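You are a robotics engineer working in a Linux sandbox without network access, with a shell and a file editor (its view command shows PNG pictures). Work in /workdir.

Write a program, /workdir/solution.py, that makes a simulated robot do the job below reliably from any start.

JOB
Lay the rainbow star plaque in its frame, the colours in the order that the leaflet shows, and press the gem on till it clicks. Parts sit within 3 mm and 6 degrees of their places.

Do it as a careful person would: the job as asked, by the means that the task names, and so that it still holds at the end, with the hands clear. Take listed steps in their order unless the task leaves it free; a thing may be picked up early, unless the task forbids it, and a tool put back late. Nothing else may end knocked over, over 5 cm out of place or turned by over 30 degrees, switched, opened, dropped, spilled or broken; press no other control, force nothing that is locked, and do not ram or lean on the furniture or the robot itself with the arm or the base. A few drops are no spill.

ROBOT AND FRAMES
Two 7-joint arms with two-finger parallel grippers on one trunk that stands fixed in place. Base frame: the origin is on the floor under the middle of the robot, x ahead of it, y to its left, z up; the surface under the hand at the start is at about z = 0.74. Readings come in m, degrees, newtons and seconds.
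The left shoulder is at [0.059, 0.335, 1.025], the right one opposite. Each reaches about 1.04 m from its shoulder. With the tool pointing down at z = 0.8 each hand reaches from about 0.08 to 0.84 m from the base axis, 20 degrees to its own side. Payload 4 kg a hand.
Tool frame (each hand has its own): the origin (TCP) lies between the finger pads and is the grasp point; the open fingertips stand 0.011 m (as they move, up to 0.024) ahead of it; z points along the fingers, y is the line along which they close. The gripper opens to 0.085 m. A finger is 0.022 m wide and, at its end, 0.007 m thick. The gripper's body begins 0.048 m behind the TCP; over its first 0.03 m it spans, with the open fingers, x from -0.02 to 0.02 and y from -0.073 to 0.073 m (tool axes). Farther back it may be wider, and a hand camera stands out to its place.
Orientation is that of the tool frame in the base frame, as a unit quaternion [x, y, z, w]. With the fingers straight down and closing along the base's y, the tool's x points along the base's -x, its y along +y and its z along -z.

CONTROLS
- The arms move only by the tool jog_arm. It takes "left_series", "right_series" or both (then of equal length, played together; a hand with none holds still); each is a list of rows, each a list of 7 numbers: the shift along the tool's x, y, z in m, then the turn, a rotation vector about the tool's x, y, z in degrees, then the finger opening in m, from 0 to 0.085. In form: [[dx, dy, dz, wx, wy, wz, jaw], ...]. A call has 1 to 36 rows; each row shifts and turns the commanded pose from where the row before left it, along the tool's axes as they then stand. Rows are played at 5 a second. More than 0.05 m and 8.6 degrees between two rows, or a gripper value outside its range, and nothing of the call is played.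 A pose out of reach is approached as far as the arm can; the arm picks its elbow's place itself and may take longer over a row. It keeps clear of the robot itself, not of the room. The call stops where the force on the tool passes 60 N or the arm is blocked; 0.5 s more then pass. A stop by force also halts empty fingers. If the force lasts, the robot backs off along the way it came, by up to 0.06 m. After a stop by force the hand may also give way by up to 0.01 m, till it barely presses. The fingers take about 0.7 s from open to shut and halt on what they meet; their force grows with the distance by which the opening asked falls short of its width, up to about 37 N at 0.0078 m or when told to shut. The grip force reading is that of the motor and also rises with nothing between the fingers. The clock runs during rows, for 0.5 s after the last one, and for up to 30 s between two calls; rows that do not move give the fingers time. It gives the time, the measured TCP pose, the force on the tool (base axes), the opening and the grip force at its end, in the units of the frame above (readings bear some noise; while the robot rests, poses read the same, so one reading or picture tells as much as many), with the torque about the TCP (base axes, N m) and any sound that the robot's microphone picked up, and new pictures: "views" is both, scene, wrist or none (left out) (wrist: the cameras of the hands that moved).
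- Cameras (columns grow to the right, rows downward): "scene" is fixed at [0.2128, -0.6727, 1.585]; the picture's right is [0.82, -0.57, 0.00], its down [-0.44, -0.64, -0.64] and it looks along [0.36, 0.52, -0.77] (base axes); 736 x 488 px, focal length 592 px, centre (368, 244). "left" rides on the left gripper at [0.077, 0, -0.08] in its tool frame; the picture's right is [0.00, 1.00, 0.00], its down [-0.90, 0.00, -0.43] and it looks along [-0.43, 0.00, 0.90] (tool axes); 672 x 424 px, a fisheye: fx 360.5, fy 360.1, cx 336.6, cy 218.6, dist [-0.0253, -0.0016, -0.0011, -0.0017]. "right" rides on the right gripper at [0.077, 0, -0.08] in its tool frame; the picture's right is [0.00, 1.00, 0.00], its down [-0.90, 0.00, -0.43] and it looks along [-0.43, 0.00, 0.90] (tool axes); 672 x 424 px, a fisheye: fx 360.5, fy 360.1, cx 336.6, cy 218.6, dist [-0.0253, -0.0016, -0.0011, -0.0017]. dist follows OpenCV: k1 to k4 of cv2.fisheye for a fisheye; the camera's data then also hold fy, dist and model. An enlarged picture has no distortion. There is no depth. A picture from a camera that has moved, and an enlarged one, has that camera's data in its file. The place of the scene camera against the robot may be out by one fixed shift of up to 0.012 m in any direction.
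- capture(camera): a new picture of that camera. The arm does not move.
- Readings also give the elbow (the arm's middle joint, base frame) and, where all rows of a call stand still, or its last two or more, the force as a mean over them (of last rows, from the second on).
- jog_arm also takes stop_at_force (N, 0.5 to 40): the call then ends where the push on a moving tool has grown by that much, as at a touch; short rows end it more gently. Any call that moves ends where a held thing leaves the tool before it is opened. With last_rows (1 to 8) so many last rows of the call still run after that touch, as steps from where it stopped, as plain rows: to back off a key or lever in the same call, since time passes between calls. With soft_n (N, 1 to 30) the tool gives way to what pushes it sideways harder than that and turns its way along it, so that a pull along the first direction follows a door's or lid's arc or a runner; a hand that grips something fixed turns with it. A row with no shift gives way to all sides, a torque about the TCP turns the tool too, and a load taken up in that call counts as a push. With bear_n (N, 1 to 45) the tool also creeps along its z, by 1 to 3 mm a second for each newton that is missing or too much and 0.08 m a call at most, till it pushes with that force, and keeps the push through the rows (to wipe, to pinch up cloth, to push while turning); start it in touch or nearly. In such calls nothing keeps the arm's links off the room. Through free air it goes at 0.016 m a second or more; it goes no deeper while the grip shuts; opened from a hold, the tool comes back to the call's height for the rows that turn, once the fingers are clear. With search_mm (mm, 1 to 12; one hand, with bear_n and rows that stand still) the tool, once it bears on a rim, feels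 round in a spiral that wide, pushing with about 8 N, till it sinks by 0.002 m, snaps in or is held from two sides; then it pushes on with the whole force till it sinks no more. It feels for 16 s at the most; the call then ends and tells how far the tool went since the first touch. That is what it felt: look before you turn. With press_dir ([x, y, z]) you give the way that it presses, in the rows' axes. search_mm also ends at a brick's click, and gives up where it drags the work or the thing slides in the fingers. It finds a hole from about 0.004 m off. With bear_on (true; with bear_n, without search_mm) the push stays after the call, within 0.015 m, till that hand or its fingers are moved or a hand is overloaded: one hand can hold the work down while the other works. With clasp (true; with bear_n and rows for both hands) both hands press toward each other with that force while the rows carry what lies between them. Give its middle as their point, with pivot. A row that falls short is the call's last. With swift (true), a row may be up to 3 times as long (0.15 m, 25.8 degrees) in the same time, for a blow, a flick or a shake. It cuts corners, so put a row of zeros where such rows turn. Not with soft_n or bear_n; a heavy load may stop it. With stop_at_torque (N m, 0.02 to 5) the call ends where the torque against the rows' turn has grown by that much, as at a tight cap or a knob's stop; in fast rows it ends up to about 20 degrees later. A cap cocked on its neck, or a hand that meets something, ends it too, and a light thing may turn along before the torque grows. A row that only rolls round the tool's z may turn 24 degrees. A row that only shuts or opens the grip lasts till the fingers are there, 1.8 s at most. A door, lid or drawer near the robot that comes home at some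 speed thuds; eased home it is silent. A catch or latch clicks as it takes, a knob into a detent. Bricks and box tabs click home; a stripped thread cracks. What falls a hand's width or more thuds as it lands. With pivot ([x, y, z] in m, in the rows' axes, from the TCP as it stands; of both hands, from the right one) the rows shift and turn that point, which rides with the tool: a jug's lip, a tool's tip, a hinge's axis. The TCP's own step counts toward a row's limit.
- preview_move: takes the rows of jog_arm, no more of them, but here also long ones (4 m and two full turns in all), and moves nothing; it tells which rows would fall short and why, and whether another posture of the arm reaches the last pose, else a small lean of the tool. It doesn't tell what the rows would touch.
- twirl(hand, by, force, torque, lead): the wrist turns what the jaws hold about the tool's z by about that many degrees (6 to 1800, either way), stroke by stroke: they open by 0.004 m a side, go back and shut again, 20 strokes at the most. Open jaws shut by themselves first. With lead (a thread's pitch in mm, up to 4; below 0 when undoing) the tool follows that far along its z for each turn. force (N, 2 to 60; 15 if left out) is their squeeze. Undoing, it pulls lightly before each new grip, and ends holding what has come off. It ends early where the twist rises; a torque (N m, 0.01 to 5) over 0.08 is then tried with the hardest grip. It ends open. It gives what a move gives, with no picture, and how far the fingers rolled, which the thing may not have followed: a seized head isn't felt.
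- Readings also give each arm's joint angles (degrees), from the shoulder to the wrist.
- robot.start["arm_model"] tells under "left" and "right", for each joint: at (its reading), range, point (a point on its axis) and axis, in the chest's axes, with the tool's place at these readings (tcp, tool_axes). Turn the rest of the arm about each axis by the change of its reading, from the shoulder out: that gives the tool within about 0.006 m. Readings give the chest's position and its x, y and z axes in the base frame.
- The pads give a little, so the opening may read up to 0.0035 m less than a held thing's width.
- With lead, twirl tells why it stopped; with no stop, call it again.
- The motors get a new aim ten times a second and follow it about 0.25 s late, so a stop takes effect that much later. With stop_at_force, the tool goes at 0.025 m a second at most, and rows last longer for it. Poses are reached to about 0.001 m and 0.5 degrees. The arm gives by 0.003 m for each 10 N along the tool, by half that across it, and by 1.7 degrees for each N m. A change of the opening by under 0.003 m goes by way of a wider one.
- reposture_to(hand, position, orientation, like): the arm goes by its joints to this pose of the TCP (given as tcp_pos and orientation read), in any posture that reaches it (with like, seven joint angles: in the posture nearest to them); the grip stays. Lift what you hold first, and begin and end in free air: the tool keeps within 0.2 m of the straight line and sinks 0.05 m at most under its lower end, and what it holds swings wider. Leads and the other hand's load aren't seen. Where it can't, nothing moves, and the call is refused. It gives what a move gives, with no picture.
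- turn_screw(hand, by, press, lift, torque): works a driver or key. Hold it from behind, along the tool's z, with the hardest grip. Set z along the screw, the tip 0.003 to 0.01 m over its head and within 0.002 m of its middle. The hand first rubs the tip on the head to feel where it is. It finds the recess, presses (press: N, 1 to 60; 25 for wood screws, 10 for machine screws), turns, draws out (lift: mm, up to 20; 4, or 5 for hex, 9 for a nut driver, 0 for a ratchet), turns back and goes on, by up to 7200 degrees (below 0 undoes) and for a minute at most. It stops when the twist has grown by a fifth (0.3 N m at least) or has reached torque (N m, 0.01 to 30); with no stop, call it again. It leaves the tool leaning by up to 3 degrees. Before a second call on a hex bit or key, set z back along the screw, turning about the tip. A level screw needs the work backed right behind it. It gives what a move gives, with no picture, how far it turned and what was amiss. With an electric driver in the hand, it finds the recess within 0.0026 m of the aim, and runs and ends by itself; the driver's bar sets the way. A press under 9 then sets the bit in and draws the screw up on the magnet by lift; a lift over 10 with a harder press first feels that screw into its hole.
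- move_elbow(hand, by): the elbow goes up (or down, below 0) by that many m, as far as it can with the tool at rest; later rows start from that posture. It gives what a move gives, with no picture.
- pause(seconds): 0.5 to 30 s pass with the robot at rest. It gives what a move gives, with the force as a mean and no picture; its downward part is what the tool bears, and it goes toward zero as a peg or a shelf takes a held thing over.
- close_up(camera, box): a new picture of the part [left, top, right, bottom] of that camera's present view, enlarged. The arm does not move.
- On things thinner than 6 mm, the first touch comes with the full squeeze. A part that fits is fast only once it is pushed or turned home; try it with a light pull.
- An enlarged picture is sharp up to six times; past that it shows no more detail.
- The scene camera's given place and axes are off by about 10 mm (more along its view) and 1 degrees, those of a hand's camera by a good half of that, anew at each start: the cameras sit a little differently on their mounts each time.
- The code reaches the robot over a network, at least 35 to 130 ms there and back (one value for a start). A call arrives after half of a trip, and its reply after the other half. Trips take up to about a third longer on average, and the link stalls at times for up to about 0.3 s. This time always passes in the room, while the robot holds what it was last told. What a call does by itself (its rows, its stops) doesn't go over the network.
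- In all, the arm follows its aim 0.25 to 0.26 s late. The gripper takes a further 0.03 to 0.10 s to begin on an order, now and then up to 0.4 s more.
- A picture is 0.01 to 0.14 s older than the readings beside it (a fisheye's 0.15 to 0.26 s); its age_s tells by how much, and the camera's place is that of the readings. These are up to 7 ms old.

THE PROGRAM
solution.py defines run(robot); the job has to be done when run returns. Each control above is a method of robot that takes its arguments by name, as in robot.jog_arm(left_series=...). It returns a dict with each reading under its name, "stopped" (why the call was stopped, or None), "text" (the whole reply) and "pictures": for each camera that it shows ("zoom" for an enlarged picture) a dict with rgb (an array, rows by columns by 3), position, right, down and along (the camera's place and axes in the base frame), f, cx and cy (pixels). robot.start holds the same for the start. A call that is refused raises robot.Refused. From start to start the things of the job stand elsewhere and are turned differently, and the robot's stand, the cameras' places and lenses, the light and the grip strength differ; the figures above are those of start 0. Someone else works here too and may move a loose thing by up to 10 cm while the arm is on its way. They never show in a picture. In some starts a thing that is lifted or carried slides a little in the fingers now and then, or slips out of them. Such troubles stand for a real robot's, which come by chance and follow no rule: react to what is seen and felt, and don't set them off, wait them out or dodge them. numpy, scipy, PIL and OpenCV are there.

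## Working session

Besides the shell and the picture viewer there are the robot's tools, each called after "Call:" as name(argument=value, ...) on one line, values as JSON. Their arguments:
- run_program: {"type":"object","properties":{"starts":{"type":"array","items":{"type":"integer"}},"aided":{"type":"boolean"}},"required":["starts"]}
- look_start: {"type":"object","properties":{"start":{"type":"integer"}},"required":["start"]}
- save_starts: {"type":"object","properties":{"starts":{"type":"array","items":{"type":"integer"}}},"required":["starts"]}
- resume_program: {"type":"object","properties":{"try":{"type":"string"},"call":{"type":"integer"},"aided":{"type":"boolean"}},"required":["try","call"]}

Start 0 reads:
t: 0.0
left_tcp_pos: [0.5101, 0.1878, 1.041]
left_orientation: [0.0, 1.0, 0.0, 0.0]
left_force: [0.5, -0.3, 0.0]
left_moment: [-0.02, 0.02, -0.02]
left_gripper_width: 0.0851
left_gripper_force: 0.0
left_joint angles: [-13.2, 31.8, -53.2, 77.2, 25.1, 83.2, 141.4]
left_elbow: [0.2685, 0.3885, 1.3846]
right_tcp_pos: [0.4157, -0.1971, 1.0835]
right_orientation: [0.0, 1.0, 0.0, 0.001]
right_force: [-0.1, 0.0, 0.0]
right_moment: [0.01, 0.02, -0.03]
right_gripper_width: 0.0851
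right_gripper_force: 0.0
right_joint angles: [-30.1, 23.0, -73.3, 87.7, 22.1, 85.6, 136.3]
right_elbow: [0.1917, -0.4174, 1.413]
chest position: [-0.0001, 0.0, 1.0249]
chest axes: [[1.0, 0.0004, 0.0], [-0.0004, 1.0, 0.0], [0.0, 0.0, 1.0]]
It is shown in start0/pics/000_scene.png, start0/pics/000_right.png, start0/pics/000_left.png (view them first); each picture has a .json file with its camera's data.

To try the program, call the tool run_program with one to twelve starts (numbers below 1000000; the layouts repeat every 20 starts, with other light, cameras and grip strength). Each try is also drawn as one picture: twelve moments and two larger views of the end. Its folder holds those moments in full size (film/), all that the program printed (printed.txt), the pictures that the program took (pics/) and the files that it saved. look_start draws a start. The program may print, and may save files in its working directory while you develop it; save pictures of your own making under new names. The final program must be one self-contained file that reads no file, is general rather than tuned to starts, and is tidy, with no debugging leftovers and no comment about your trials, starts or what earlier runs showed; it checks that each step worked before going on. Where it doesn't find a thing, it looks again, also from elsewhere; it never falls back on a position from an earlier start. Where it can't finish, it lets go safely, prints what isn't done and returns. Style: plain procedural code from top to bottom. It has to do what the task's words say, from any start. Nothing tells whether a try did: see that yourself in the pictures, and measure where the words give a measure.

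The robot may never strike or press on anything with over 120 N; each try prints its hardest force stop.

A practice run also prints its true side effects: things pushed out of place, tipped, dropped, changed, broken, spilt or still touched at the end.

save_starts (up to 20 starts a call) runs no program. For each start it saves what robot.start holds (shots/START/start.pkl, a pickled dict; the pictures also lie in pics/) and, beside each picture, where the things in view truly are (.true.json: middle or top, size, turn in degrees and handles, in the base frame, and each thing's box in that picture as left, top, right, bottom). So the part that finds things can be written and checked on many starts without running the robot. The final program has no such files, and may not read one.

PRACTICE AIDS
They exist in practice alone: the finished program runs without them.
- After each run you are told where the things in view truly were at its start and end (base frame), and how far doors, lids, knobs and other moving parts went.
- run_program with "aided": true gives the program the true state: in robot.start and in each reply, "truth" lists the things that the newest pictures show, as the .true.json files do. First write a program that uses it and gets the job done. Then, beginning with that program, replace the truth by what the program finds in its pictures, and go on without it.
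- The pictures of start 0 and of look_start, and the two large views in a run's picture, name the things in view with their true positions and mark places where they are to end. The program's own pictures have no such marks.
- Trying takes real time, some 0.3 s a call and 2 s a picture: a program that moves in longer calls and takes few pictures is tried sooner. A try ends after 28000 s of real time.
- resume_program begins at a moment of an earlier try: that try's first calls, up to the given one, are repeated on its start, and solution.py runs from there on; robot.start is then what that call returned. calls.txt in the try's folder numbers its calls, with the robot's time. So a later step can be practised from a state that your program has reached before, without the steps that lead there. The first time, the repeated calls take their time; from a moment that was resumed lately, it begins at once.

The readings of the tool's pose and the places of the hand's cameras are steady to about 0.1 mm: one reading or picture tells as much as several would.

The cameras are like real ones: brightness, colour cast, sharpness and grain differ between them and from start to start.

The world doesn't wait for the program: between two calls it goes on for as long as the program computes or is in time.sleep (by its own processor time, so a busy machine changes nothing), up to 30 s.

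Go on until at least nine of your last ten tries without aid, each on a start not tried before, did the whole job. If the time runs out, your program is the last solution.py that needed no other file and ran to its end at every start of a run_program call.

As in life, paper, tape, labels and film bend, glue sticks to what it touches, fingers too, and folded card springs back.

```bash
cd /workdir; ls -laR . | head -50; cat start0/pics/*.json; nproc; python3 -c "import cv2, scipy, numpy; print(cv2.__version__, scipy.__version__, numpy.__version__)"
```

```text
.:
total 16
drwxr-xr-x  4 agent agent 4096 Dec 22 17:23 .
drwxr-xr-x 22 root  root  4096 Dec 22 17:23 ..
drwxr-xr-x  2 agent agent 4096 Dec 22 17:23 pics
drwxr-xr-x  3 agent agent 4096 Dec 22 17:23 start0

./pics:
total 8
drwxr-xr-x 2 agent agent 4096 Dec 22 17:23 .
drwxr-xr-x 4 agent agent 4096 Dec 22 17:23 ..

./start0:
total 12
drwxr-xr-x 3 agent agent 4096 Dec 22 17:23 .
drwxr-xr-x 4 agent agent 4096 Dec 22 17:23 ..
drwxr-xr-x 2 agent agent 4096 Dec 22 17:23 pics

./start0/pics:
total 1228
drwxr-xr-x 2 agent agent   4096 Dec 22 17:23 .
drwxr-xr-x 3 agent agent   4096 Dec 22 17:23 ..
-rw-r--r-- 1 agent agent    271 Jan  1  1970 000_left.json
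-rw-r--r-- 1 agent agent 387160 Jan  1  1970 000_left.png
-rw-r--r-- 1 agent agent    271 Jan  1  1970 000_right.json
-rw-r--r-- 1 agent agent 365281 Jan  1  1970 000_right.png
-rw-r--r-- 1 agent agent    198 Jan  1  1970 000_scene.json
-rw-r--r-- 1 agent agent 477271 Jan  1  1970 000_scene.png
{"position": [0.4328, 0.1874, 1.1208], "right": [-0.0009, 1.0, -0.0015], "down": [0.9028, 0.0014, 0.43], "along": [0.43, -0.001, -0.9028], "f": 360.5, "cx": 336.6, "cy": 218.6, "fy": 360.1, "dist": [-0.0253, -0.0016, -0.0011, -0.0017], "model": "fisheye", "age_s": 0.236}{"position": [0.3385, -0.1981, 1.1626], "right": [0.0003, 1.0, -0.0005], "down": [0.9024, 0.0, 0.431], "along": [0.431, -0.0006, -0.9024], "f": 360.5, "cx": 336.6, "cy": 218.6, "fy": 360.1, "dist": [-0.0253, -0.0016, -0.0011, -0.0017], "model": "fisheye", "age_s": 0.183}{"position": [0.2128, -0.6727, 1.585], "right": [0.8235, -0.5673, 0.0], "down": [-0.4377, -0.6354, -0.6362], "along": [0.3609, 0.5239, -0.7715], "f": 591.9, "cx": 368.0, "cy": 244.0, "age_s": 0.101}2
4.12.0 1.16.1 2.3.5
```

View /workdir/start0/pics/000_scene.png

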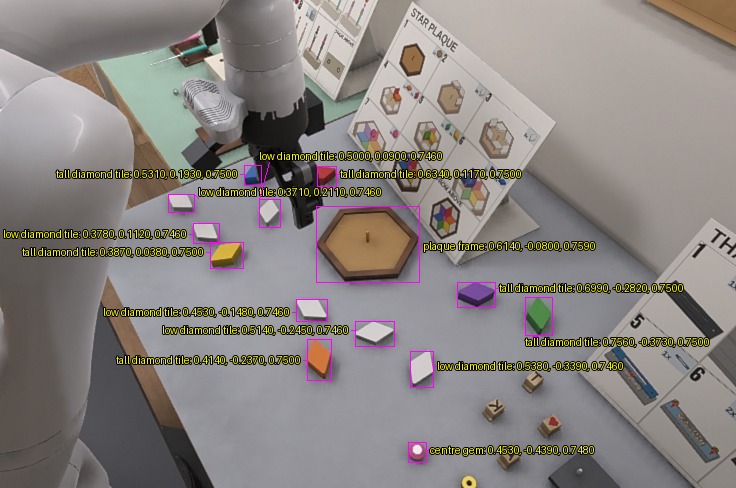

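View /workdir/start0/pics/000_right.png

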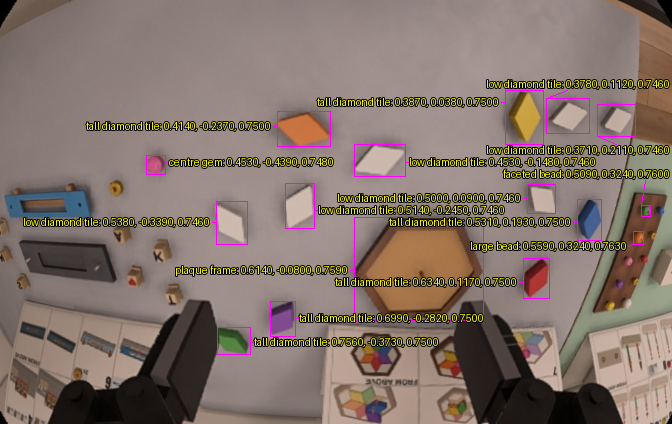

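View /workdir/start0/pics/000_left.png

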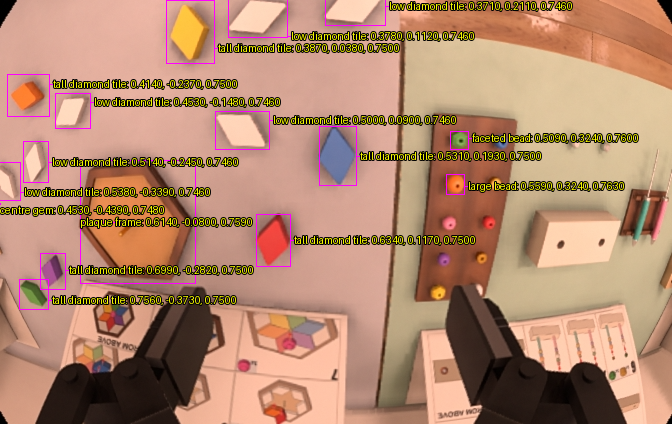

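Call:
save_starts(starts=[0,1,2,3,4,5,6,7,8,9,10,11,12,13,14,15,16,17,18,19])

```text
shots/0: start.pkl, pics/000_scene.true.json, pics/000_right.true.json, pics/000_left.true.json
shots/1: start.pkl, pics/000_scene.true.json, pics/000_right.true.json, pics/000_left.true.json
shots/2: start.pkl, pics/000_scene.true.json, pics/000_right.true.json, pics/000_left.true.json
shots/3: start.pkl, pics/000_scene.true.json, pics/000_right.true.json, pics/000_left.true.json
shots/4: start.pkl, pics/000_scene.true.json, pics/000_right.true.json, pics/000_left.true.json
shots/5: start.pkl, pics/000_scene.true.json, pics/000_right.true.json, pics/000_left.true.json
shots/6: start.pkl, pics/000_scene.true.json, pics/000_right.true.json, pics/000_left.true.json
shots/7: start.pkl, pics/000_scene.true.json, pics/000_right.true.json, pics/000_left.true.json
shots/8: start.pkl, pics/000_scene.true.json, pics/000_right.true.json, pics/000_left.true.json
shots/9: start.pkl, pics/000_scene.true.json, pics/000_right.true.json, pics/000_left.true.json
shots/10: start.pkl, pics/000_scene.true.json, pics/000_right.true.json, pics/000_left.true.json
shots/11: start.pkl, pics/000_scene.true.json, pics/000_right.true.json, pics/000_left.true.json
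shots/12: start.pkl, pics/000_scene.true.json, pics/000_right.true.json, pics/000_left.true.json
shots/13: start.pkl, pics/000_scene.true.json, pics/000_right.true.json, pics/000_left.true.json
shots/14: start.pkl, pics/000_scene.true.json, pics/000_right.true.json, pics/000_left.true.json
shots/15: start.pkl, pics/000_scene.true.json, pics/000_right.true.json, pics/000_left.true.json
shots/16: start.pkl, pics/000_scene.true.json, pics/000_right.true.json, pics/000_left.true.json
shots/17: start.pkl, pics/000_scene.true.json, pics/000_right.true.json, pics/000_left.true.json
shots/18: start.pkl, pics/000_scene.true.json, pics/000_right.true.json, pics/000_left.true.json
shots/19: start.pkl, pics/000_scene.true.json, pics/000_right.true.json, pics/000_left.true.json
```

```bash
cd /workdir; ls -la shots/0 shots/0/pics; cat shots/0/pics/000_scene.true.json; python3 -c "
import pickle
s=pickle.load(open('shots/0/start.pkl','rb'))
for k,v in s.items():
    if k=='pictures':
        for c,p in v.items(): print(c,{a:(b if a!='rgb' else b.shape) for a,b in p.items()})
    else: print(k,repr(v))
"
```

```text
shots/0:
total 2740
drwxr-xr-x  3 agent agent    4096 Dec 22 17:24 .
drwxr-xr-x 22 agent agent    4096 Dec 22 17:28 ..
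drwxr-xr-x  2 agent agent    4096 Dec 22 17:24 pics
-rw-r--r--  1 agent agent 2791951 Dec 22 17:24 start.pkl

shots/0/pics:
total 1184
drwxr-xr-x 2 agent agent   4096 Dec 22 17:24 .
drwxr-xr-x 3 agent agent   4096 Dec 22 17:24 ..
-rw-r--r-- 1 agent agent    271 Jan  1  1970 000_left.json
-rw-r--r-- 1 agent agent 364377 Jan  1  1970 000_left.png
-rw-r--r-- 1 agent agent   2818 Jan  1  1970 000_left.true.json
-rw-r--r-- 1 agent agent    271 Jan  1  1970 000_right.json
-rw-r--r-- 1 agent agent 344551 Jan  1  1970 000_right.png
-rw-r--r-- 1 agent agent   2838 Jan  1  1970 000_right.true.json
-rw-r--r-- 1 agent agent    198 Jan  1  1970 000_scene.json
-rw-r--r-- 1 agent agent 466110 Jan  1  1970 000_scene.png
-rw-r--r-- 1 agent agent   2782 Jan  1  1970 000_scene.true.json
{"time_s": 0.0, "things": [{"name": "plaque frame", "centre": [0.614, -0.08, 0.759], "size": [0.188, 0.163, 0.038], "yaw": -90.0, "tilt": 0, "foot_top_z": [0.74, 0.778], "box": [316, 206, 419, 282]}, {"name": "low diamond tile", "centre": [0.378, 0.112, 0.746], "size": [0.062, 0.039, 0.013], "yaw": 110.0, "tilt": 0, "foot_top_z": [0.74, 0.753], "box": [193, 223, 219, 243]}, {"name": "tall diamond tile", "centre": [0.634, 0.117, 0.75], "size": [0.062, 0.039, 0.021], "yaw": 165.0, "tilt": 0, "foot_top_z": [0.74, 0.761], "box": [317, 166, 336, 186]}, {"name": "low diamond tile", "centre": [0.371, 0.211, 0.746], "size": [0.062, 0.039, 0.013], "yaw": 114.0, "tilt": 0, "foot_top_z": [0.74, 0.753], "box": [168, 194, 194, 212]}, {"name": "tall diamond tile", "centre": [0.414, -0.237, 0.75], "size": [0.062, 0.039, 0.021], "yaw": -107.0, "tilt": 0, "foot_top_z": [0.74, 0.761], "box": [307, 339, 331, 380]}, {"name": "low diamond tile", "centre": [0.5, 0.09, 0.746], "size": [0.062, 0.039, 0.013], "yaw": -125.0, "tilt":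 0, "foot_top_z": [0.74, 0.753], "box": [259, 199, 280, 227]}, {"name": "tall diamond tile", "centre": [0.387, 0.038, 0.75], "size": [0.062, 0.039, 0.021], "yaw": 6.0, "tilt": 0, "foot_top_z": [0.74, 0.761], "box": [210, 242, 243, 268]}, {"name": "low diamond tile", "centre": [0.453, -0.148, 0.746], "size": [0.062, 0.039, 0.013], "yaw": 112.0, "tilt": 0, "foot_top_z": [0.74, 0.753], "box": [296, 299, 327, 321]}, {"name": "tall diamond tile", "centre": [0.756, -0.373, 0.75], "size": [0.062, 0.039, 0.021], "yaw": 51.0, "tilt": 0, "foot_top_z": [0.74, 0.761], "box": [525, 297, 552, 335]}, {"name": "low diamond tile", "centre": [0.514, -0.245, 0.746], "size": [0.062, 0.039, 0.013], "yaw": -28.0, "tilt": 0, "foot_top_z": [0.74, 0.753], "box": [355, 321, 394, 346]}, {"name": "tall diamond tile", "centre": [0.531, 0.193, 0.75], "size": [0.062, 0.039, 0.021], "yaw": 6.0, "tilt": 0, "foot_top_z": [0.74, 0.761], "box": [244, 165, 261, 185]}, {"name": "low diamond tile", "centre": [0.538, -0.339, 0.746], "size": [0.062, 0.039, 0.013], "yaw": 30.0, "tilt": 0, "foot_top_z": [0.74, 0.753], "box": [410, 351, 433, 387]}, {"name": "tall diamond tile", "centre": [0.699, -0.282, 0.75], "size": [0.062, 0.039, 0.021], "yaw": -33.0, "tilt": 0, "foot_top_z": [0.74, 0.761], "box": [457, 282, 495, 307]}, {"name": "centre gem", "centre": [0.453, -0.439, 0.748], "size": [0.026, 0.026, 0.016], "yaw": -142.0, "tilt": 0, "foot_top_z": [0.74, 0.756], "box": [408, 442, 426, 462]}, {"name": "faceted bead", "centre": [0.509, 0.324, 0.76], "size": [0.017, 0.02, 0.015], "yaw": -90.0, "tilt": 0, "foot_top_z": [0.753, 0.768]}, {"name": "large bead", "centre": [0.559, 0.324, 0.763], "size": [0.022, 0.022, 0.019], "yaw": -90.0, "tilt": 0, "foot_top_z": [0.753, 0.772]}]}stopped None
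text 't: 0.0\nleft_tcp_pos: [0.5101, 0.1878, 1.041]\nleft_orientation: [0.0, 1.0, 0.0, 0.0]\nleft_force: [0.5, -0.3, 0.0]\nleft_moment: [-0.02, 0.02, -0.02]\nleft_gripper_width: 0.0851\nleft_gripper_force: 0.0\nleft_joint angles: [-13.2, 31.8, -53.2, 77.2, 25.1, 83.2, 141.4]\nleft_elbow: [0.2685, 0.3885, 1.3846]\nright_tcp_pos: [0.4157, -0.1971, 1.0835]\nright_orientation: [0.0, 1.0, 0.0, 0.001]\nright_force: [-0.1, 0.0, 0.0]\nright_moment: [0.01, 0.02, -0.03]\nright_gripper_width: 0.0851\nright_gripper_force: 0.0\nright_joint angles: [-30.1, 23.0, -73.3, 87.7, 22.1, 85.6, 136.3]\nright_elbow: [0.1917, -0.4174, 1.413]\nchest position: [-0.0001, 0.0, 1.0249]\nchest axes: [[1.0, 0.0004, 0.0], [-0.0004, 1.0, 0.0], [0.0, 0.0, 1.0]]'
t 0.0
left_tcp_pos [0.5101, 0.1878, 1.041]
left_orientation [0.0, 1.0, 0.0, 0.0]
left_force [0.5, -0.3, 0.0]
left_moment [-0.02, 0.02, -0.02]
left_gripper_width 0.0851
left_gripper_force 0.0
left_joint angles [-13.2, 31.8, -53.2, 77.2, 25.1, 83.2, 141.4]
left_elbow [0.2685, 0.3885, 1.3846]
right_tcp_pos [0.4157, -0.1971, 1.0835]
right_orientation [0.0, 1.0, 0.0, 0.001]
right_force [-0.1, 0.0, 0.0]
right_moment [0.01, 0.02, -0.03]
right_gripper_width 0.0851
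right_gripper_force 0.0
right_joint angles [-30.1, 23.0, -73.3, 87.7, 22.1, 85.6, 136.3]
right_elbow [0.1917, -0.4174, 1.413]
chest position [-0.0001, 0.0, 1.0249]
chest axes [[1.0, 0.0004, 0.0], [-0.0004, 1.0, 0.0], [0.0, 0.0, 1.0]]
scene {'position': array([ 0.2128, -0.6727,  1.585 ]), 'right': array([ 0.8235, -0.5673,  0.    ]), 'down': array([-0.4377, -0.6354, -0.6362]), 'along': array([ 0.3609,  0.5239, -0.7715]), 'f': 591.9, 'cx': 368.0, 'cy': 244.0, 'age_s': 0.101, 'rgb': (488, 736, 3)}
right {'position': array([ 0.3385, -0.1981,  1.1626]), 'right': array([ 3.e-04,  1.e+00, -5.e-04]), 'down': array([0.9024, 0.    , 0.431 ]), 'along': array([ 4.310e-01, -6.000e-04, -9.024e-01]), 'f': 360.5, 'cx': 336.6, 'cy': 218.6, 'fy': 360.1, 'dist': array([-0.0253, -0.0016, -0.0011, -0.0017]), 'model': 'fisheye', 'age_s': 0.183, 'rgb': (424, 672, 3)}
left {'position': array([0.4328, 0.1874, 1.1208]), 'right': array([-9.0e-04,  1.0e+00, -1.5e-03]), 'down': array([0.9028, 0.0014, 0.43  ]), 'along': array([ 0.43  , -0.001 , -0.9028]), 'f': 360.5, 'cx': 336.6, 'cy': 218.6, 'fy': 360.1, 'dist': array([-0.0253, -0.0016, -0.0011, -0.0017]), 'model': 'fisheye', 'age_s': 0.236, 'rgb': (424, 672, 3)}
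arm_model {'left': {'at': [-13.21, 31.76, -53.16, 77.17, 25.11, 83.16, 141.37], 'range': [[-175.0, 175.0], [-126.0, 126.0], [-175.0, 175.0], [2.0, 145.0], [-175.0, 175.0], [-117.0, 117.0], [-175.0, 175.0]], 'point': [[0.06, 0.33, -0.1284], [0.0588, 0.3352, 0.0], [0.1651, 0.3667, 0.1789], [0.2696, 0.3873, 0.3604], [0.428, 0.2535, 0.3384], [0.5101, 0.1877, 0.3258], [0.51, 0.1876, 0.1583]], 'axis': [[0.0, 0.0, -1.0], [-0.2285, 0.9736, 0.0], [0.5124, 0.1202, 0.8503], [0.5256, 0.7391, -0.4213], [0.776, -0.6195, -0.1188], [0.6239, 0.7815, 0.0001], [0.0003, -0.0001, -1.0]], 'slides': [False, False, False, False, False, False, False], 'tcp': [0.51, 0.1876, 0.0163], 'tool_axes': [[-1.0, -0.0005, -0.0003], [-0.0005, 1.0, -0.0001], [0.0003, -0.0001, -1.0]]}, 'right': {'at': [-30.12, 23.04, -73.34, 87.74, 22.1, 85.58, 136.34], 'range': [[-175.0, 175.0], [-126.0, 126.0], [-175.0, 175.0], [2.0, 145.0], [-175.0, 175.0], [-117.0, 117.0], [-175.0, 175.0]], 'point': [[0.06, -0.33, -0.1284], [0.0573, -0.3347, 0.0], [0.1253, -0.3815, 0.1936], [0.1926, -0.4184, 0.3896], [0.3391, -0.2706, 0.3762], [0.4154, -0.1976, 0.3681], [0.4155, -0.1973, 0.2007]], 'axis': [[0.0, 0.0, 1.0], [0.5018, 0.865, 0.0], [-0.3386, 0.1964, -0.9202], [-0.6187, 0.6903, 0.375], [-0.7217, -0.6881, 0.0758], [-0.6901, 0.7238, -0.0001], [-0.001, -0.0008, 1.0]], 'slides': [False, False, False, False, False, False, False], 'tcp': [0.4156, -0.1972, 0.0586], 'tool_axes': [[-1.0, 0.0005, -0.001], [0.0005, 1.0, 0.0008], [0.001, 0.0008, -1.0]]}}
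```

```bash
cd /workdir; python3 -c "
from PIL import Image
for k in range(0,20,4):
    im=Image.new('RGB',(1472,976))
    for j in range(4):
        im.paste(Image.open(f'shots/{k+j}/pics/000_scene.png'),(736*(j%2),488*(j//2)))
    im.save(f'pics/scenes{k}.png')
"
```

```text
(no output)
```

View /workdir/pics/scenes0.png

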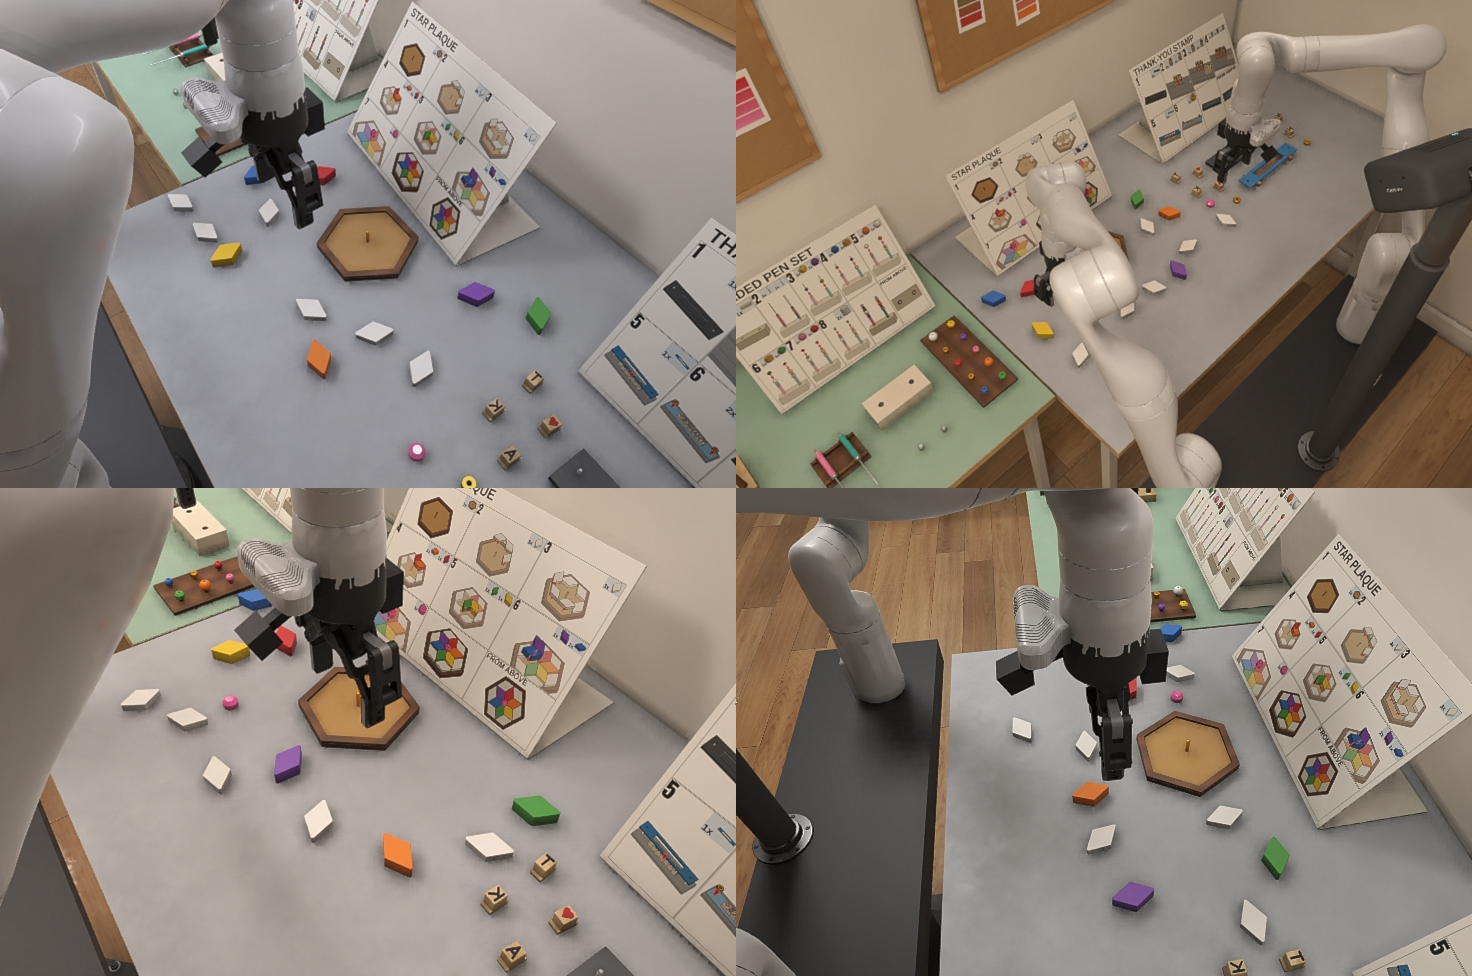

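View /workdir/pics/scenes4.png

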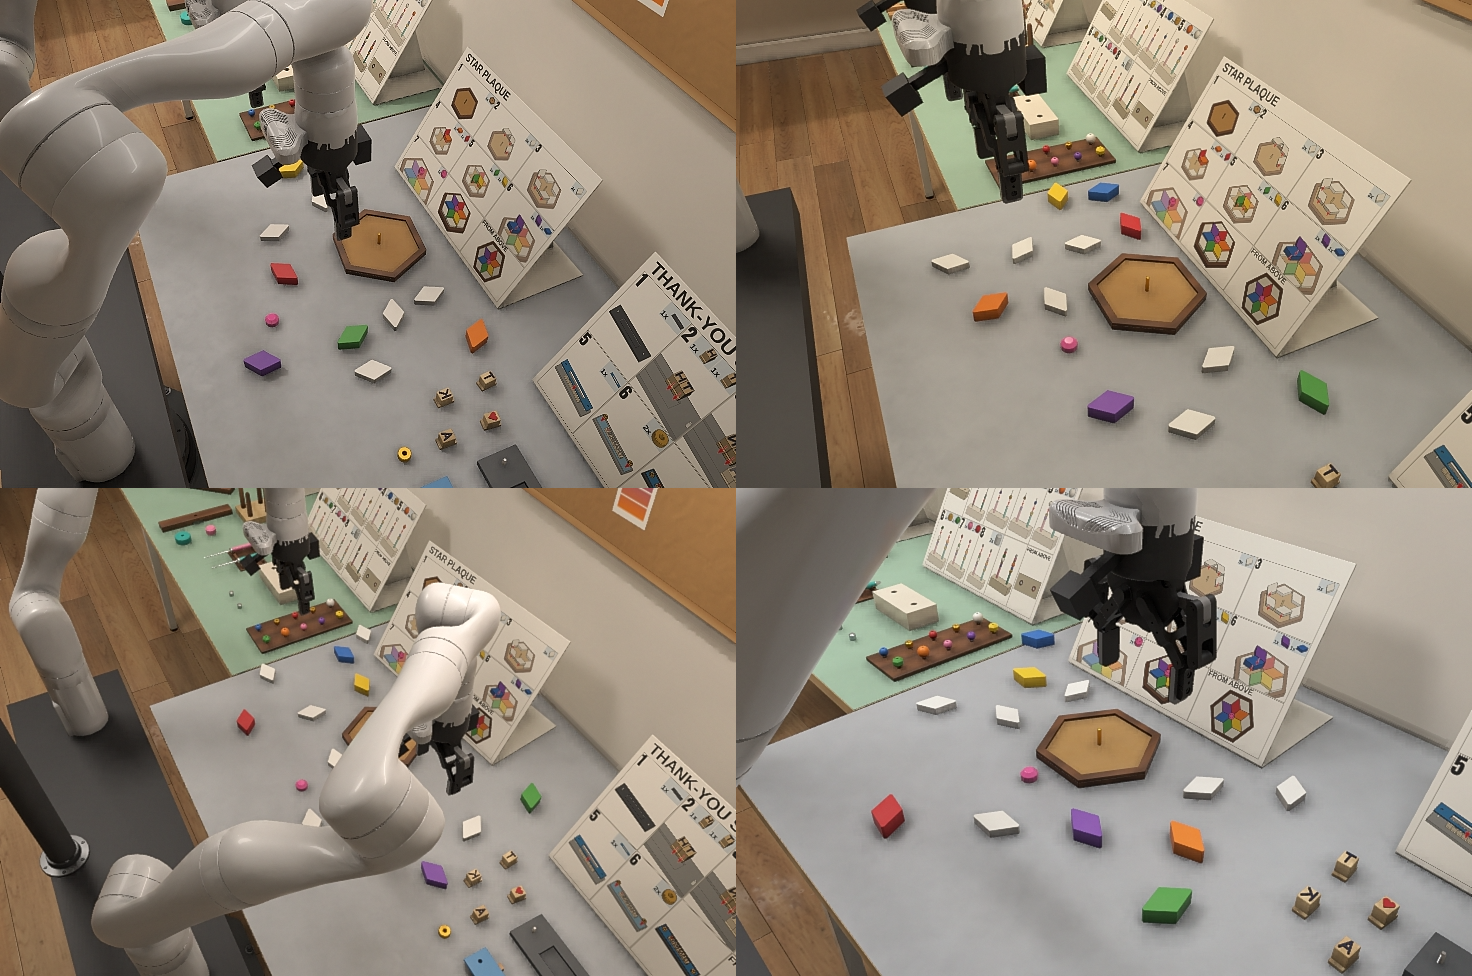

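```bash
cd /workdir; python3 -c "
import json,pickle,numpy as np
for s in range(20):
    th={}
    for c in ['scene','left','right']:
        for t in json.load(open(f'shots/{s}/pics/000_{c}.true.json'))['things']:
            th[(t['name'],tuple(t['centre']))]=t
    st=pickle.load(open(f'shots/{s}/start.pkl','rb'))
    T=list(th.values())
    fr=[t for t in T if t['name']=='plaque frame']
    g=[t for t in T if t['name']=='centre gem']
    tl=[t for t in T if 'diamond' in t['name']]
    P=np.array([t['centre'] for t in tl+g])
    D=np.linalg.norm(P[:,None,:2]-P[None,:,:2],axis=2)+np.eye(len(P))
    print(s,[(t['centre'],t['size'],t['yaw']) for t in fr],[(t['centre'],t['size']) for t in g],len(tl),set(tuple(t['size']) for t in tl),'rng',P.min(0)[:2],P.max(0)[:2],'mind',D.min().round(3), 'fr',np.linalg.norm(P[:,:2]-fr[0]['centre'][:2],axis=1).min().round(3))
    print('    ',st['left_tcp_pos'],st['right_tcp_pos'],st['chest position'],st['pictures']['scene']['position'],set(t['name'] for t in T)-{'plaque frame','centre gem','low diamond tile','tall diamond tile'})
"
```

```text
0 [([0.614, -0.08, 0.759], [0.188, 0.163, 0.038], -90.0)] [([0.453, -0.439, 0.748], [0.026, 0.026, 0.016])] 12 {(0.062, 0.039, 0.013), (0.062, 0.039, 0.021)} rng [ 0.371 -0.439] [0.756 0.211] mind 0.075 fr 0.175
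     [0.5101, 0.1878, 1.041] [0.4157, -0.1971, 1.0835] [-0.0001, 0.0, 1.0249] [ 0.2128 -0.6727  1.585 ] {'faceted bead', 'large bead'}
1 [([0.674, -0.04, 0.759], [0.188, 0.163, 0.038], 83.0)] [([0.578, -0.401, 0.748], [0.026, 0.026, 0.016])] 12 {(0.062, 0.039, 0.013), (0.062, 0.039, 0.021)} rng [ 0.478 -0.401] [0.752 0.249] mind 0.075 fr 0.17
     [0.5008, 0.2111, 0.9997] [0.4575, -0.294, 1.0339] [0.0001, 0.0001, 1.0248] [-0.1722  0.7318  2.1327] {'faceted bead', 'large bead'}
2 [([0.629, -0.036, 0.759], [0.188, 0.163, 0.038], -98.0)] [([0.469, 0.084, 0.748], [0.026, 0.026, 0.016])] 12 {(0.062, 0.039, 0.013), (0.062, 0.039, 0.021)} rng [ 0.355 -0.343] [0.715 0.298] mind 0.07 fr 0.154
     [0.4982, 0.2171, 1.0388] [0.4834, -0.2488, 1.0311] [-0.0002, 0.0001, 1.0248] [ 0.2492 -0.6634  1.483 ] {'faceted bead', 'large bead'}
3 [([0.614, 0.07, 0.759], [0.188, 0.163, 0.038], -90.0)] [([0.63, 0.207, 0.748], [0.026, 0.026, 0.016])] 12 {(0.062, 0.039, 0.013), (0.062, 0.039, 0.021)} rng [ 0.329 -0.244] [0.694 0.394] mind 0.067 fr 0.138
     [0.5127, 0.3609, 0.9773] [0.4338, -0.1524, 1.0769] [-0.0002, -0.0001, 1.0248] [ 0.3797 -0.5281  1.5089] {'faceted bead', 'large bead'}
4 [([0.622, -0.106, 0.759], [0.188, 0.163, 0.038], -96.0)] [([0.374, -0.196, 0.748], [0.026, 0.026, 0.016])] 12 {(0.062, 0.039, 0.013), (0.062, 0.039, 0.021)} rng [ 0.331 -0.37 ] [0.692 0.207] mind 0.058 fr 0.151
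     [0.4523, 0.0845, 1.0404] [0.4651, -0.2812, 1.0726] [-0.0001, -0.0001, 1.0249] [ 0.2556 -0.8982  1.748 ] {'faceted bead', 'large bead'}
5 [([0.664, -0.08, 0.759], [0.188, 0.163, 0.038], -90.0)] [([0.511, -0.134, 0.748], [0.026, 0.026, 0.016])] 12 {(0.062, 0.039, 0.013), (0.062, 0.039, 0.021)} rng [ 0.395 -0.345] [0.779 0.219] mind 0.088 fr 0.145
     [0.4394, 0.1353, 1.0548] [0.4314, -0.1594, 1.08] [0.0, 0.0, 1.0247] [ 0.2937 -0.7161  1.4361] {'faceted bead', 'large bead'}
6 [([0.614, -0.03, 0.759], [0.188, 0.163, 0.038], -90.0)] [([0.401, -0.063, 0.748], [0.026, 0.026, 0.016])] 12 {(0.062, 0.039, 0.013), (0.062, 0.039, 0.021)} rng [ 0.365 -0.366] [0.787 0.292] mind 0.093 fr 0.123
     [0.5153, 0.173, 1.0189] [0.5451, -0.3105, 0.9894] [0.0001, 0.0001, 1.0247] [ 0.119  -0.8327  1.8366] {'letter k block', 'letter t block'}
7 [([0.664, -0.13, 0.759], [0.188, 0.163, 0.038], -90.0)] [([0.547, -0.114, 0.748], [0.026, 0.026, 0.016])] 12 {(0.062, 0.039, 0.013), (0.062, 0.039, 0.021)} rng [ 0.36  -0.403] [0.804 0.196] mind 0.09 fr 0.118
     [0.4441, 0.1191, 1.0713] [0.5262, -0.3411, 1.0165] [-0.0001, 0.0001, 1.0246] [ 0.1288 -0.6998  1.3255] {'thumb nut', 'letter k block'}
8 [([0.694, 0.097, 0.759], [0.188, 0.163, 0.038], -98.0)] [([0.515, 0.136, 0.748], [0.026, 0.026, 0.016])] 12 {(0.062, 0.039, 0.013), (0.062, 0.039, 0.021)} rng [ 0.389 -0.252] [0.858 0.365] mind 0.077 fr 0.183
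     [0.5265, 0.3407, 1.0122] [0.5159, -0.1709, 0.9949] [0.0, -0.0002, 1.0249] [-0.1756  0.8961  1.6422] {'faceted bead', 'large bead'}
9 [([0.715, 0.05, 0.759], [0.188, 0.163, 0.038], -67.0)] [([0.52, 0.065, 0.748], [0.026, 0.026, 0.016])] 12 {(0.062, 0.039, 0.013), (0.062, 0.039, 0.021)} rng [ 0.432 -0.279] [0.887 0.341] mind 0.069 fr 0.161
     [0.5377, 0.3225, 0.9925] [0.5282, -0.1262, 1.0247] [0.0001, 0.0001, 1.0248] [0.287  0.5809 1.3973] {'faceted bead', 'large bead'}
10 [([0.661, 0.016, 0.759], [0.188, 0.163, 0.038], -93.0)] [([0.607, 0.194, 0.748], [0.026, 0.026, 0.016])] 12 {(0.062, 0.039, 0.013), (0.062, 0.039, 0.021)} rng [ 0.474 -0.329] [0.839 0.299] mind 0.076 fr 0.173
     [0.5744, 0.2982, 0.9805] [0.5088, -0.1912, 1.0195] [-0.0001, 0.0001, 1.0248] [ 0.2558 -0.6938  1.3149] {'faceted bead', 'large bead'}
11 [([0.614, -0.03, 0.759], [0.188, 0.163, 0.038], -90.0)] [([0.414, 0.064, 0.748], [0.026, 0.026, 0.016])] 12 {(0.062, 0.039, 0.013), (0.062, 0.039, 0.021)} rng [ 0.376 -0.365] [0.793 0.311] mind 0.079 fr 0.134
     [0.5262, 0.1359, 0.9829] [0.4883, -0.239, 1.0609] [0.0001, 0.0001, 1.0248] [0.0954 0.0181 1.7951] {'faceted bead', 'large bead'}
12 [([0.688, -0.02, 0.759], [0.188, 0.163, 0.038], -96.0)] [([0.786, -0.192, 0.748], [0.026, 0.026, 0.016])] 12 {(0.062, 0.039, 0.013), (0.062, 0.039, 0.021)} rng [ 0.419 -0.249] [0.925 0.29 ] mind 0.062 fr 0.174
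     [0.4283, 0.1666, 1.0557] [0.4358, -0.1474, 1.0854] [-0.0, -0.0001, 1.0247] [ 0.2242 -0.6892  1.3852] {'faceted bead', 'large bead'}
13 [([0.608, 0.017, 0.759], [0.188, 0.163, 0.038], -80.0)] [([0.396, 0.059, 0.748], [0.026, 0.026, 0.016])] 12 {(0.062, 0.039, 0.013), (0.062, 0.039, 0.021)} rng [ 0.355 -0.295] [0.796 0.276] mind 0.091 fr 0.162
     [0.4631, 0.2844, 1.0743] [0.4459, -0.1125, 1.0789] [0.0002, -0.0, 1.0249] [ 0.2594 -0.7054  1.341 ] {'faceted bead', 'large bead'}
14 [([0.68, -0.106, 0.759], [0.188, 0.163, 0.038], -91.0)] [([0.778, -0.273, 0.748], [0.026, 0.026, 0.016])] 12 {(0.062, 0.039, 0.013), (0.062, 0.039, 0.021)} rng [ 0.409 -0.351] [0.899 0.236] mind 0.089 fr 0.133
     [0.5091, 0.1901, 1.0435] [0.479, -0.2567, 1.0077] [-0.0001, 0.0, 1.0248] [0.3645 0.7248 1.3529] {'faceted bead', 'large bead'}
15 [([0.602, 0.09, 0.759], [0.188, 0.163, 0.038], 96.0)] [([0.364, -0.106, 0.748], [0.026, 0.026, 0.016])] 12 {(0.062, 0.039, 0.013), (0.062, 0.039, 0.021)} rng [ 0.352 -0.246] [0.835 0.344] mind 0.079 fr 0.15
     [0.4468, 0.3096, 1.0805] [0.5302, -0.1201, 1.0232] [-0.0, -0.0, 1.0247] [ 0.1954 -0.5984  1.3374] {'letter k block', 'letter t block'}
16 [([0.606, -0.059, 0.759], [0.188, 0.163, 0.038], -90.0)] [([0.556, -0.246, 0.748], [0.026, 0.026, 0.016])] 12 {(0.062, 0.039, 0.013), (0.062, 0.039, 0.021)} rng [ 0.336 -0.389] [0.732 0.253] mind 0.076 fr 0.17
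     [0.4292, 0.165, 1.0558] [0.4136, -0.2014, 1.0804] [-0.0, -0.0001, 1.0249] [ 0.0077 -0.7199  1.3764] {'faceted bead', 'large bead'}
17 [([0.664, 0.02, 0.759], [0.188, 0.163, 0.038], -90.0)] [([0.588, -0.128, 0.748], [0.026, 0.026, 0.016])] 12 {(0.062, 0.039, 0.013), (0.062, 0.039, 0.021)} rng [ 0.389 -0.329] [0.789 0.306] mind 0.085 fr 0.139
     [0.4636, 0.2839, 1.0625] [0.5089, -0.1906, 0.999] [-0.0, -0.0, 1.0248] [ 0.3128 -0.728   1.4512] {'thumb nut', 'letter k block'}
18 [([0.608, 0.082, 0.759], [0.188, 0.163, 0.038], -95.0)] [([0.456, 0.06, 0.748], [0.026, 0.026, 0.016])] 12 {(0.062, 0.039, 0.013), (0.062, 0.039, 0.021)} rng [ 0.381 -0.23 ] [0.811 0.38 ] mind 0.077 fr 0.154
     [0.4724, 0.2689, 1.0546] [0.5271, -0.1323, 1.0007] [-0.0001, -0.0001, 1.0247] [-0.1442  1.365   1.7539] {'letter k block', 'letter t block'}
19 [([0.649, 0.068, 0.759], [0.188, 0.163, 0.038], -87.0)] [([0.39, 0.083, 0.748], [0.026, 0.026, 0.016])] 12 {(0.062, 0.039, 0.013), (0.062, 0.039, 0.021)} rng [ 0.39  -0.253] [0.815 0.394] mind 0.084 fr 0.164
     [0.4955, 0.2232, 0.9912] [0.4443, -0.1182, 1.054] [0.0001, -0.0, 1.0248] [0.2558 0.9092 1.2426] {'faceted bead', 'large bead'}
```

View /workdir/pics/scenes8.png

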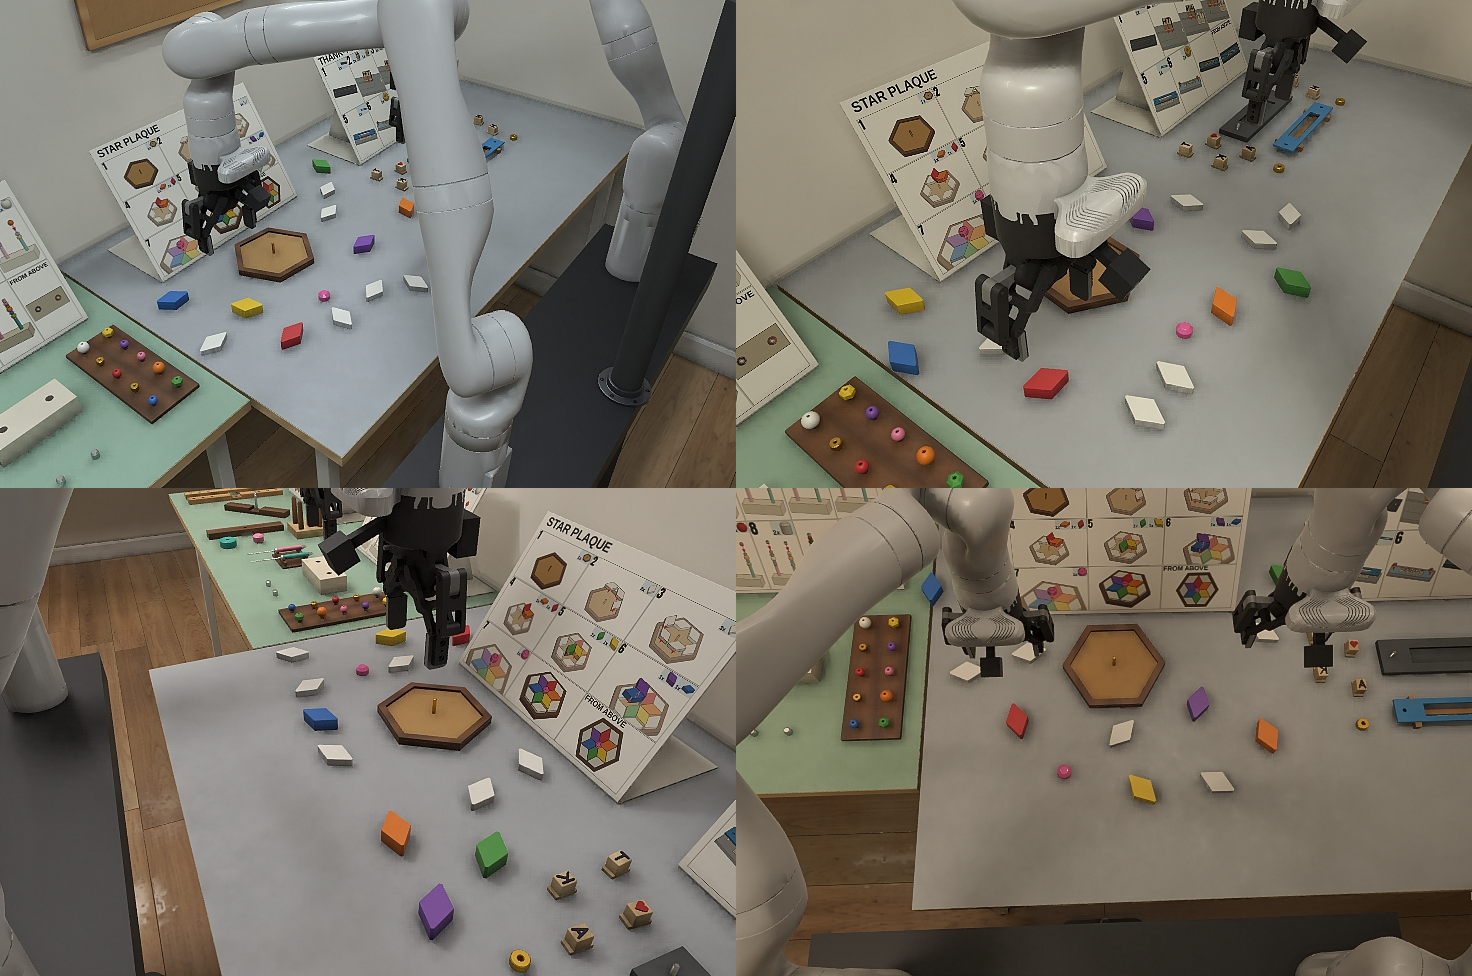

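View /workdir/pics/scenes12.png

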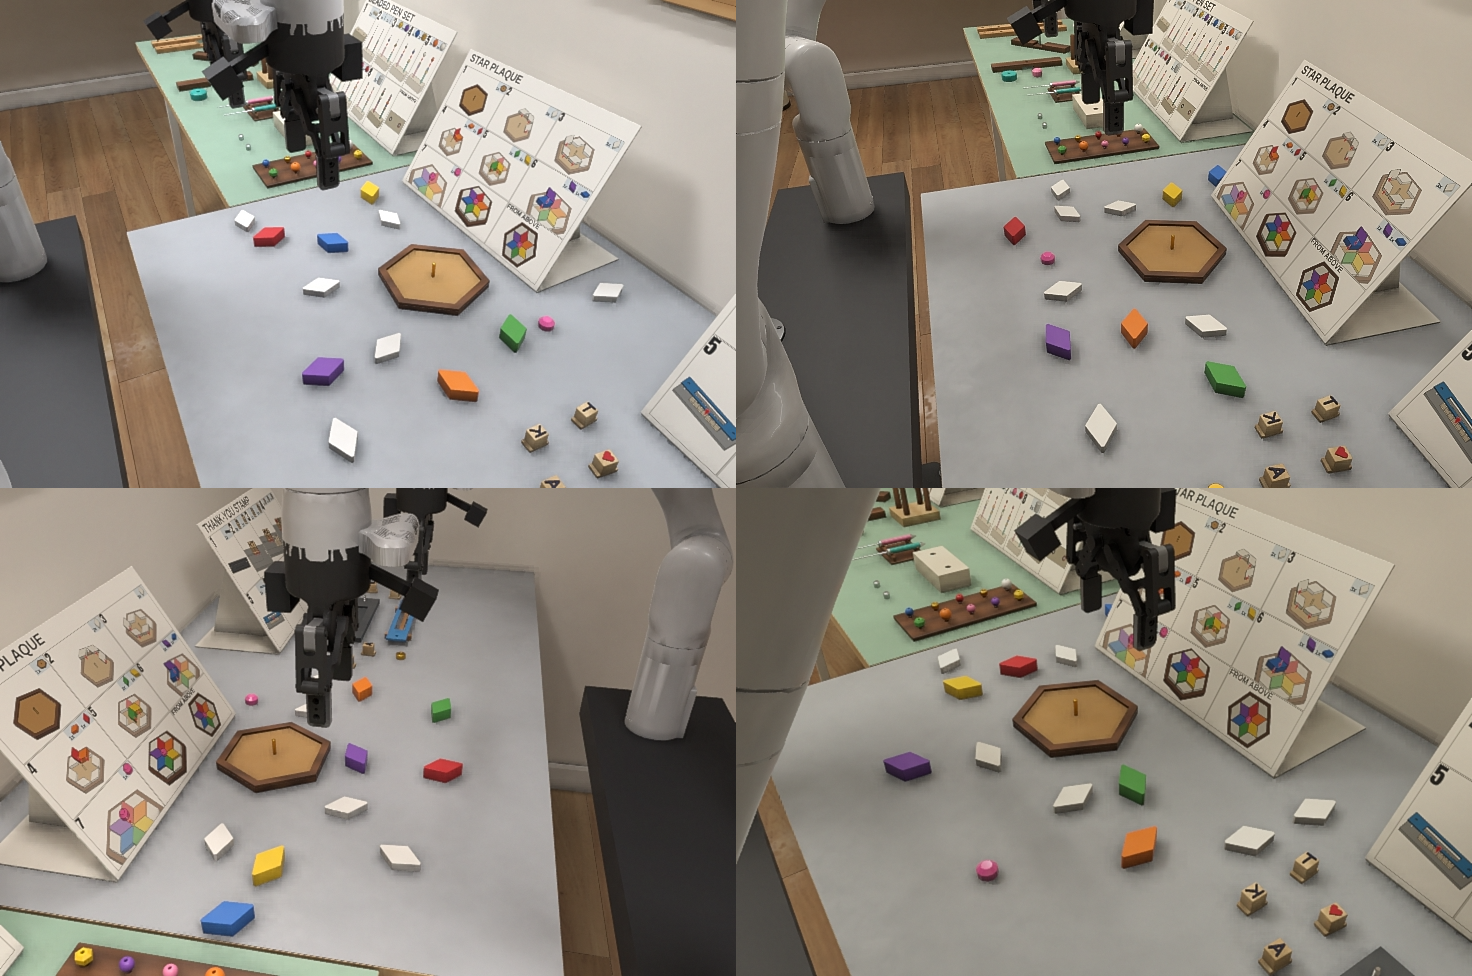

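```bash
cd /workdir; cat > solution.py <<'EOF'
import numpy as np
from PIL import Image
def run(robot):
    def z(cam, box, name):
        r = robot.close_up(camera=cam, box=box)
        p = r['pictures']['zoom']
        print(name, {k:(v if k!='rgb' else v.shape) for k,v in p.items()})
        print(r['text'][:300])
        Image.fromarray(p['rgb']).save(name+'.png')
    z('scene',[335,0,575,270],'leaf')
    z('scene',[350,0,470,100],'leaf1')
    z('scene',[420,60,545,170],'leaf2')
    z('scene',[340,80,460,200],'leaf3')
    z('scene',[400,150,520,260],'leaf4')
    z('scene',[305,195,430,290],'frame')
    z('scene',[395,430,440,475],'gem')
    z('right',[340,200,500,330],'rframe')
    print(robot.start['truth'])
EOF
```

```text
(no output)
```

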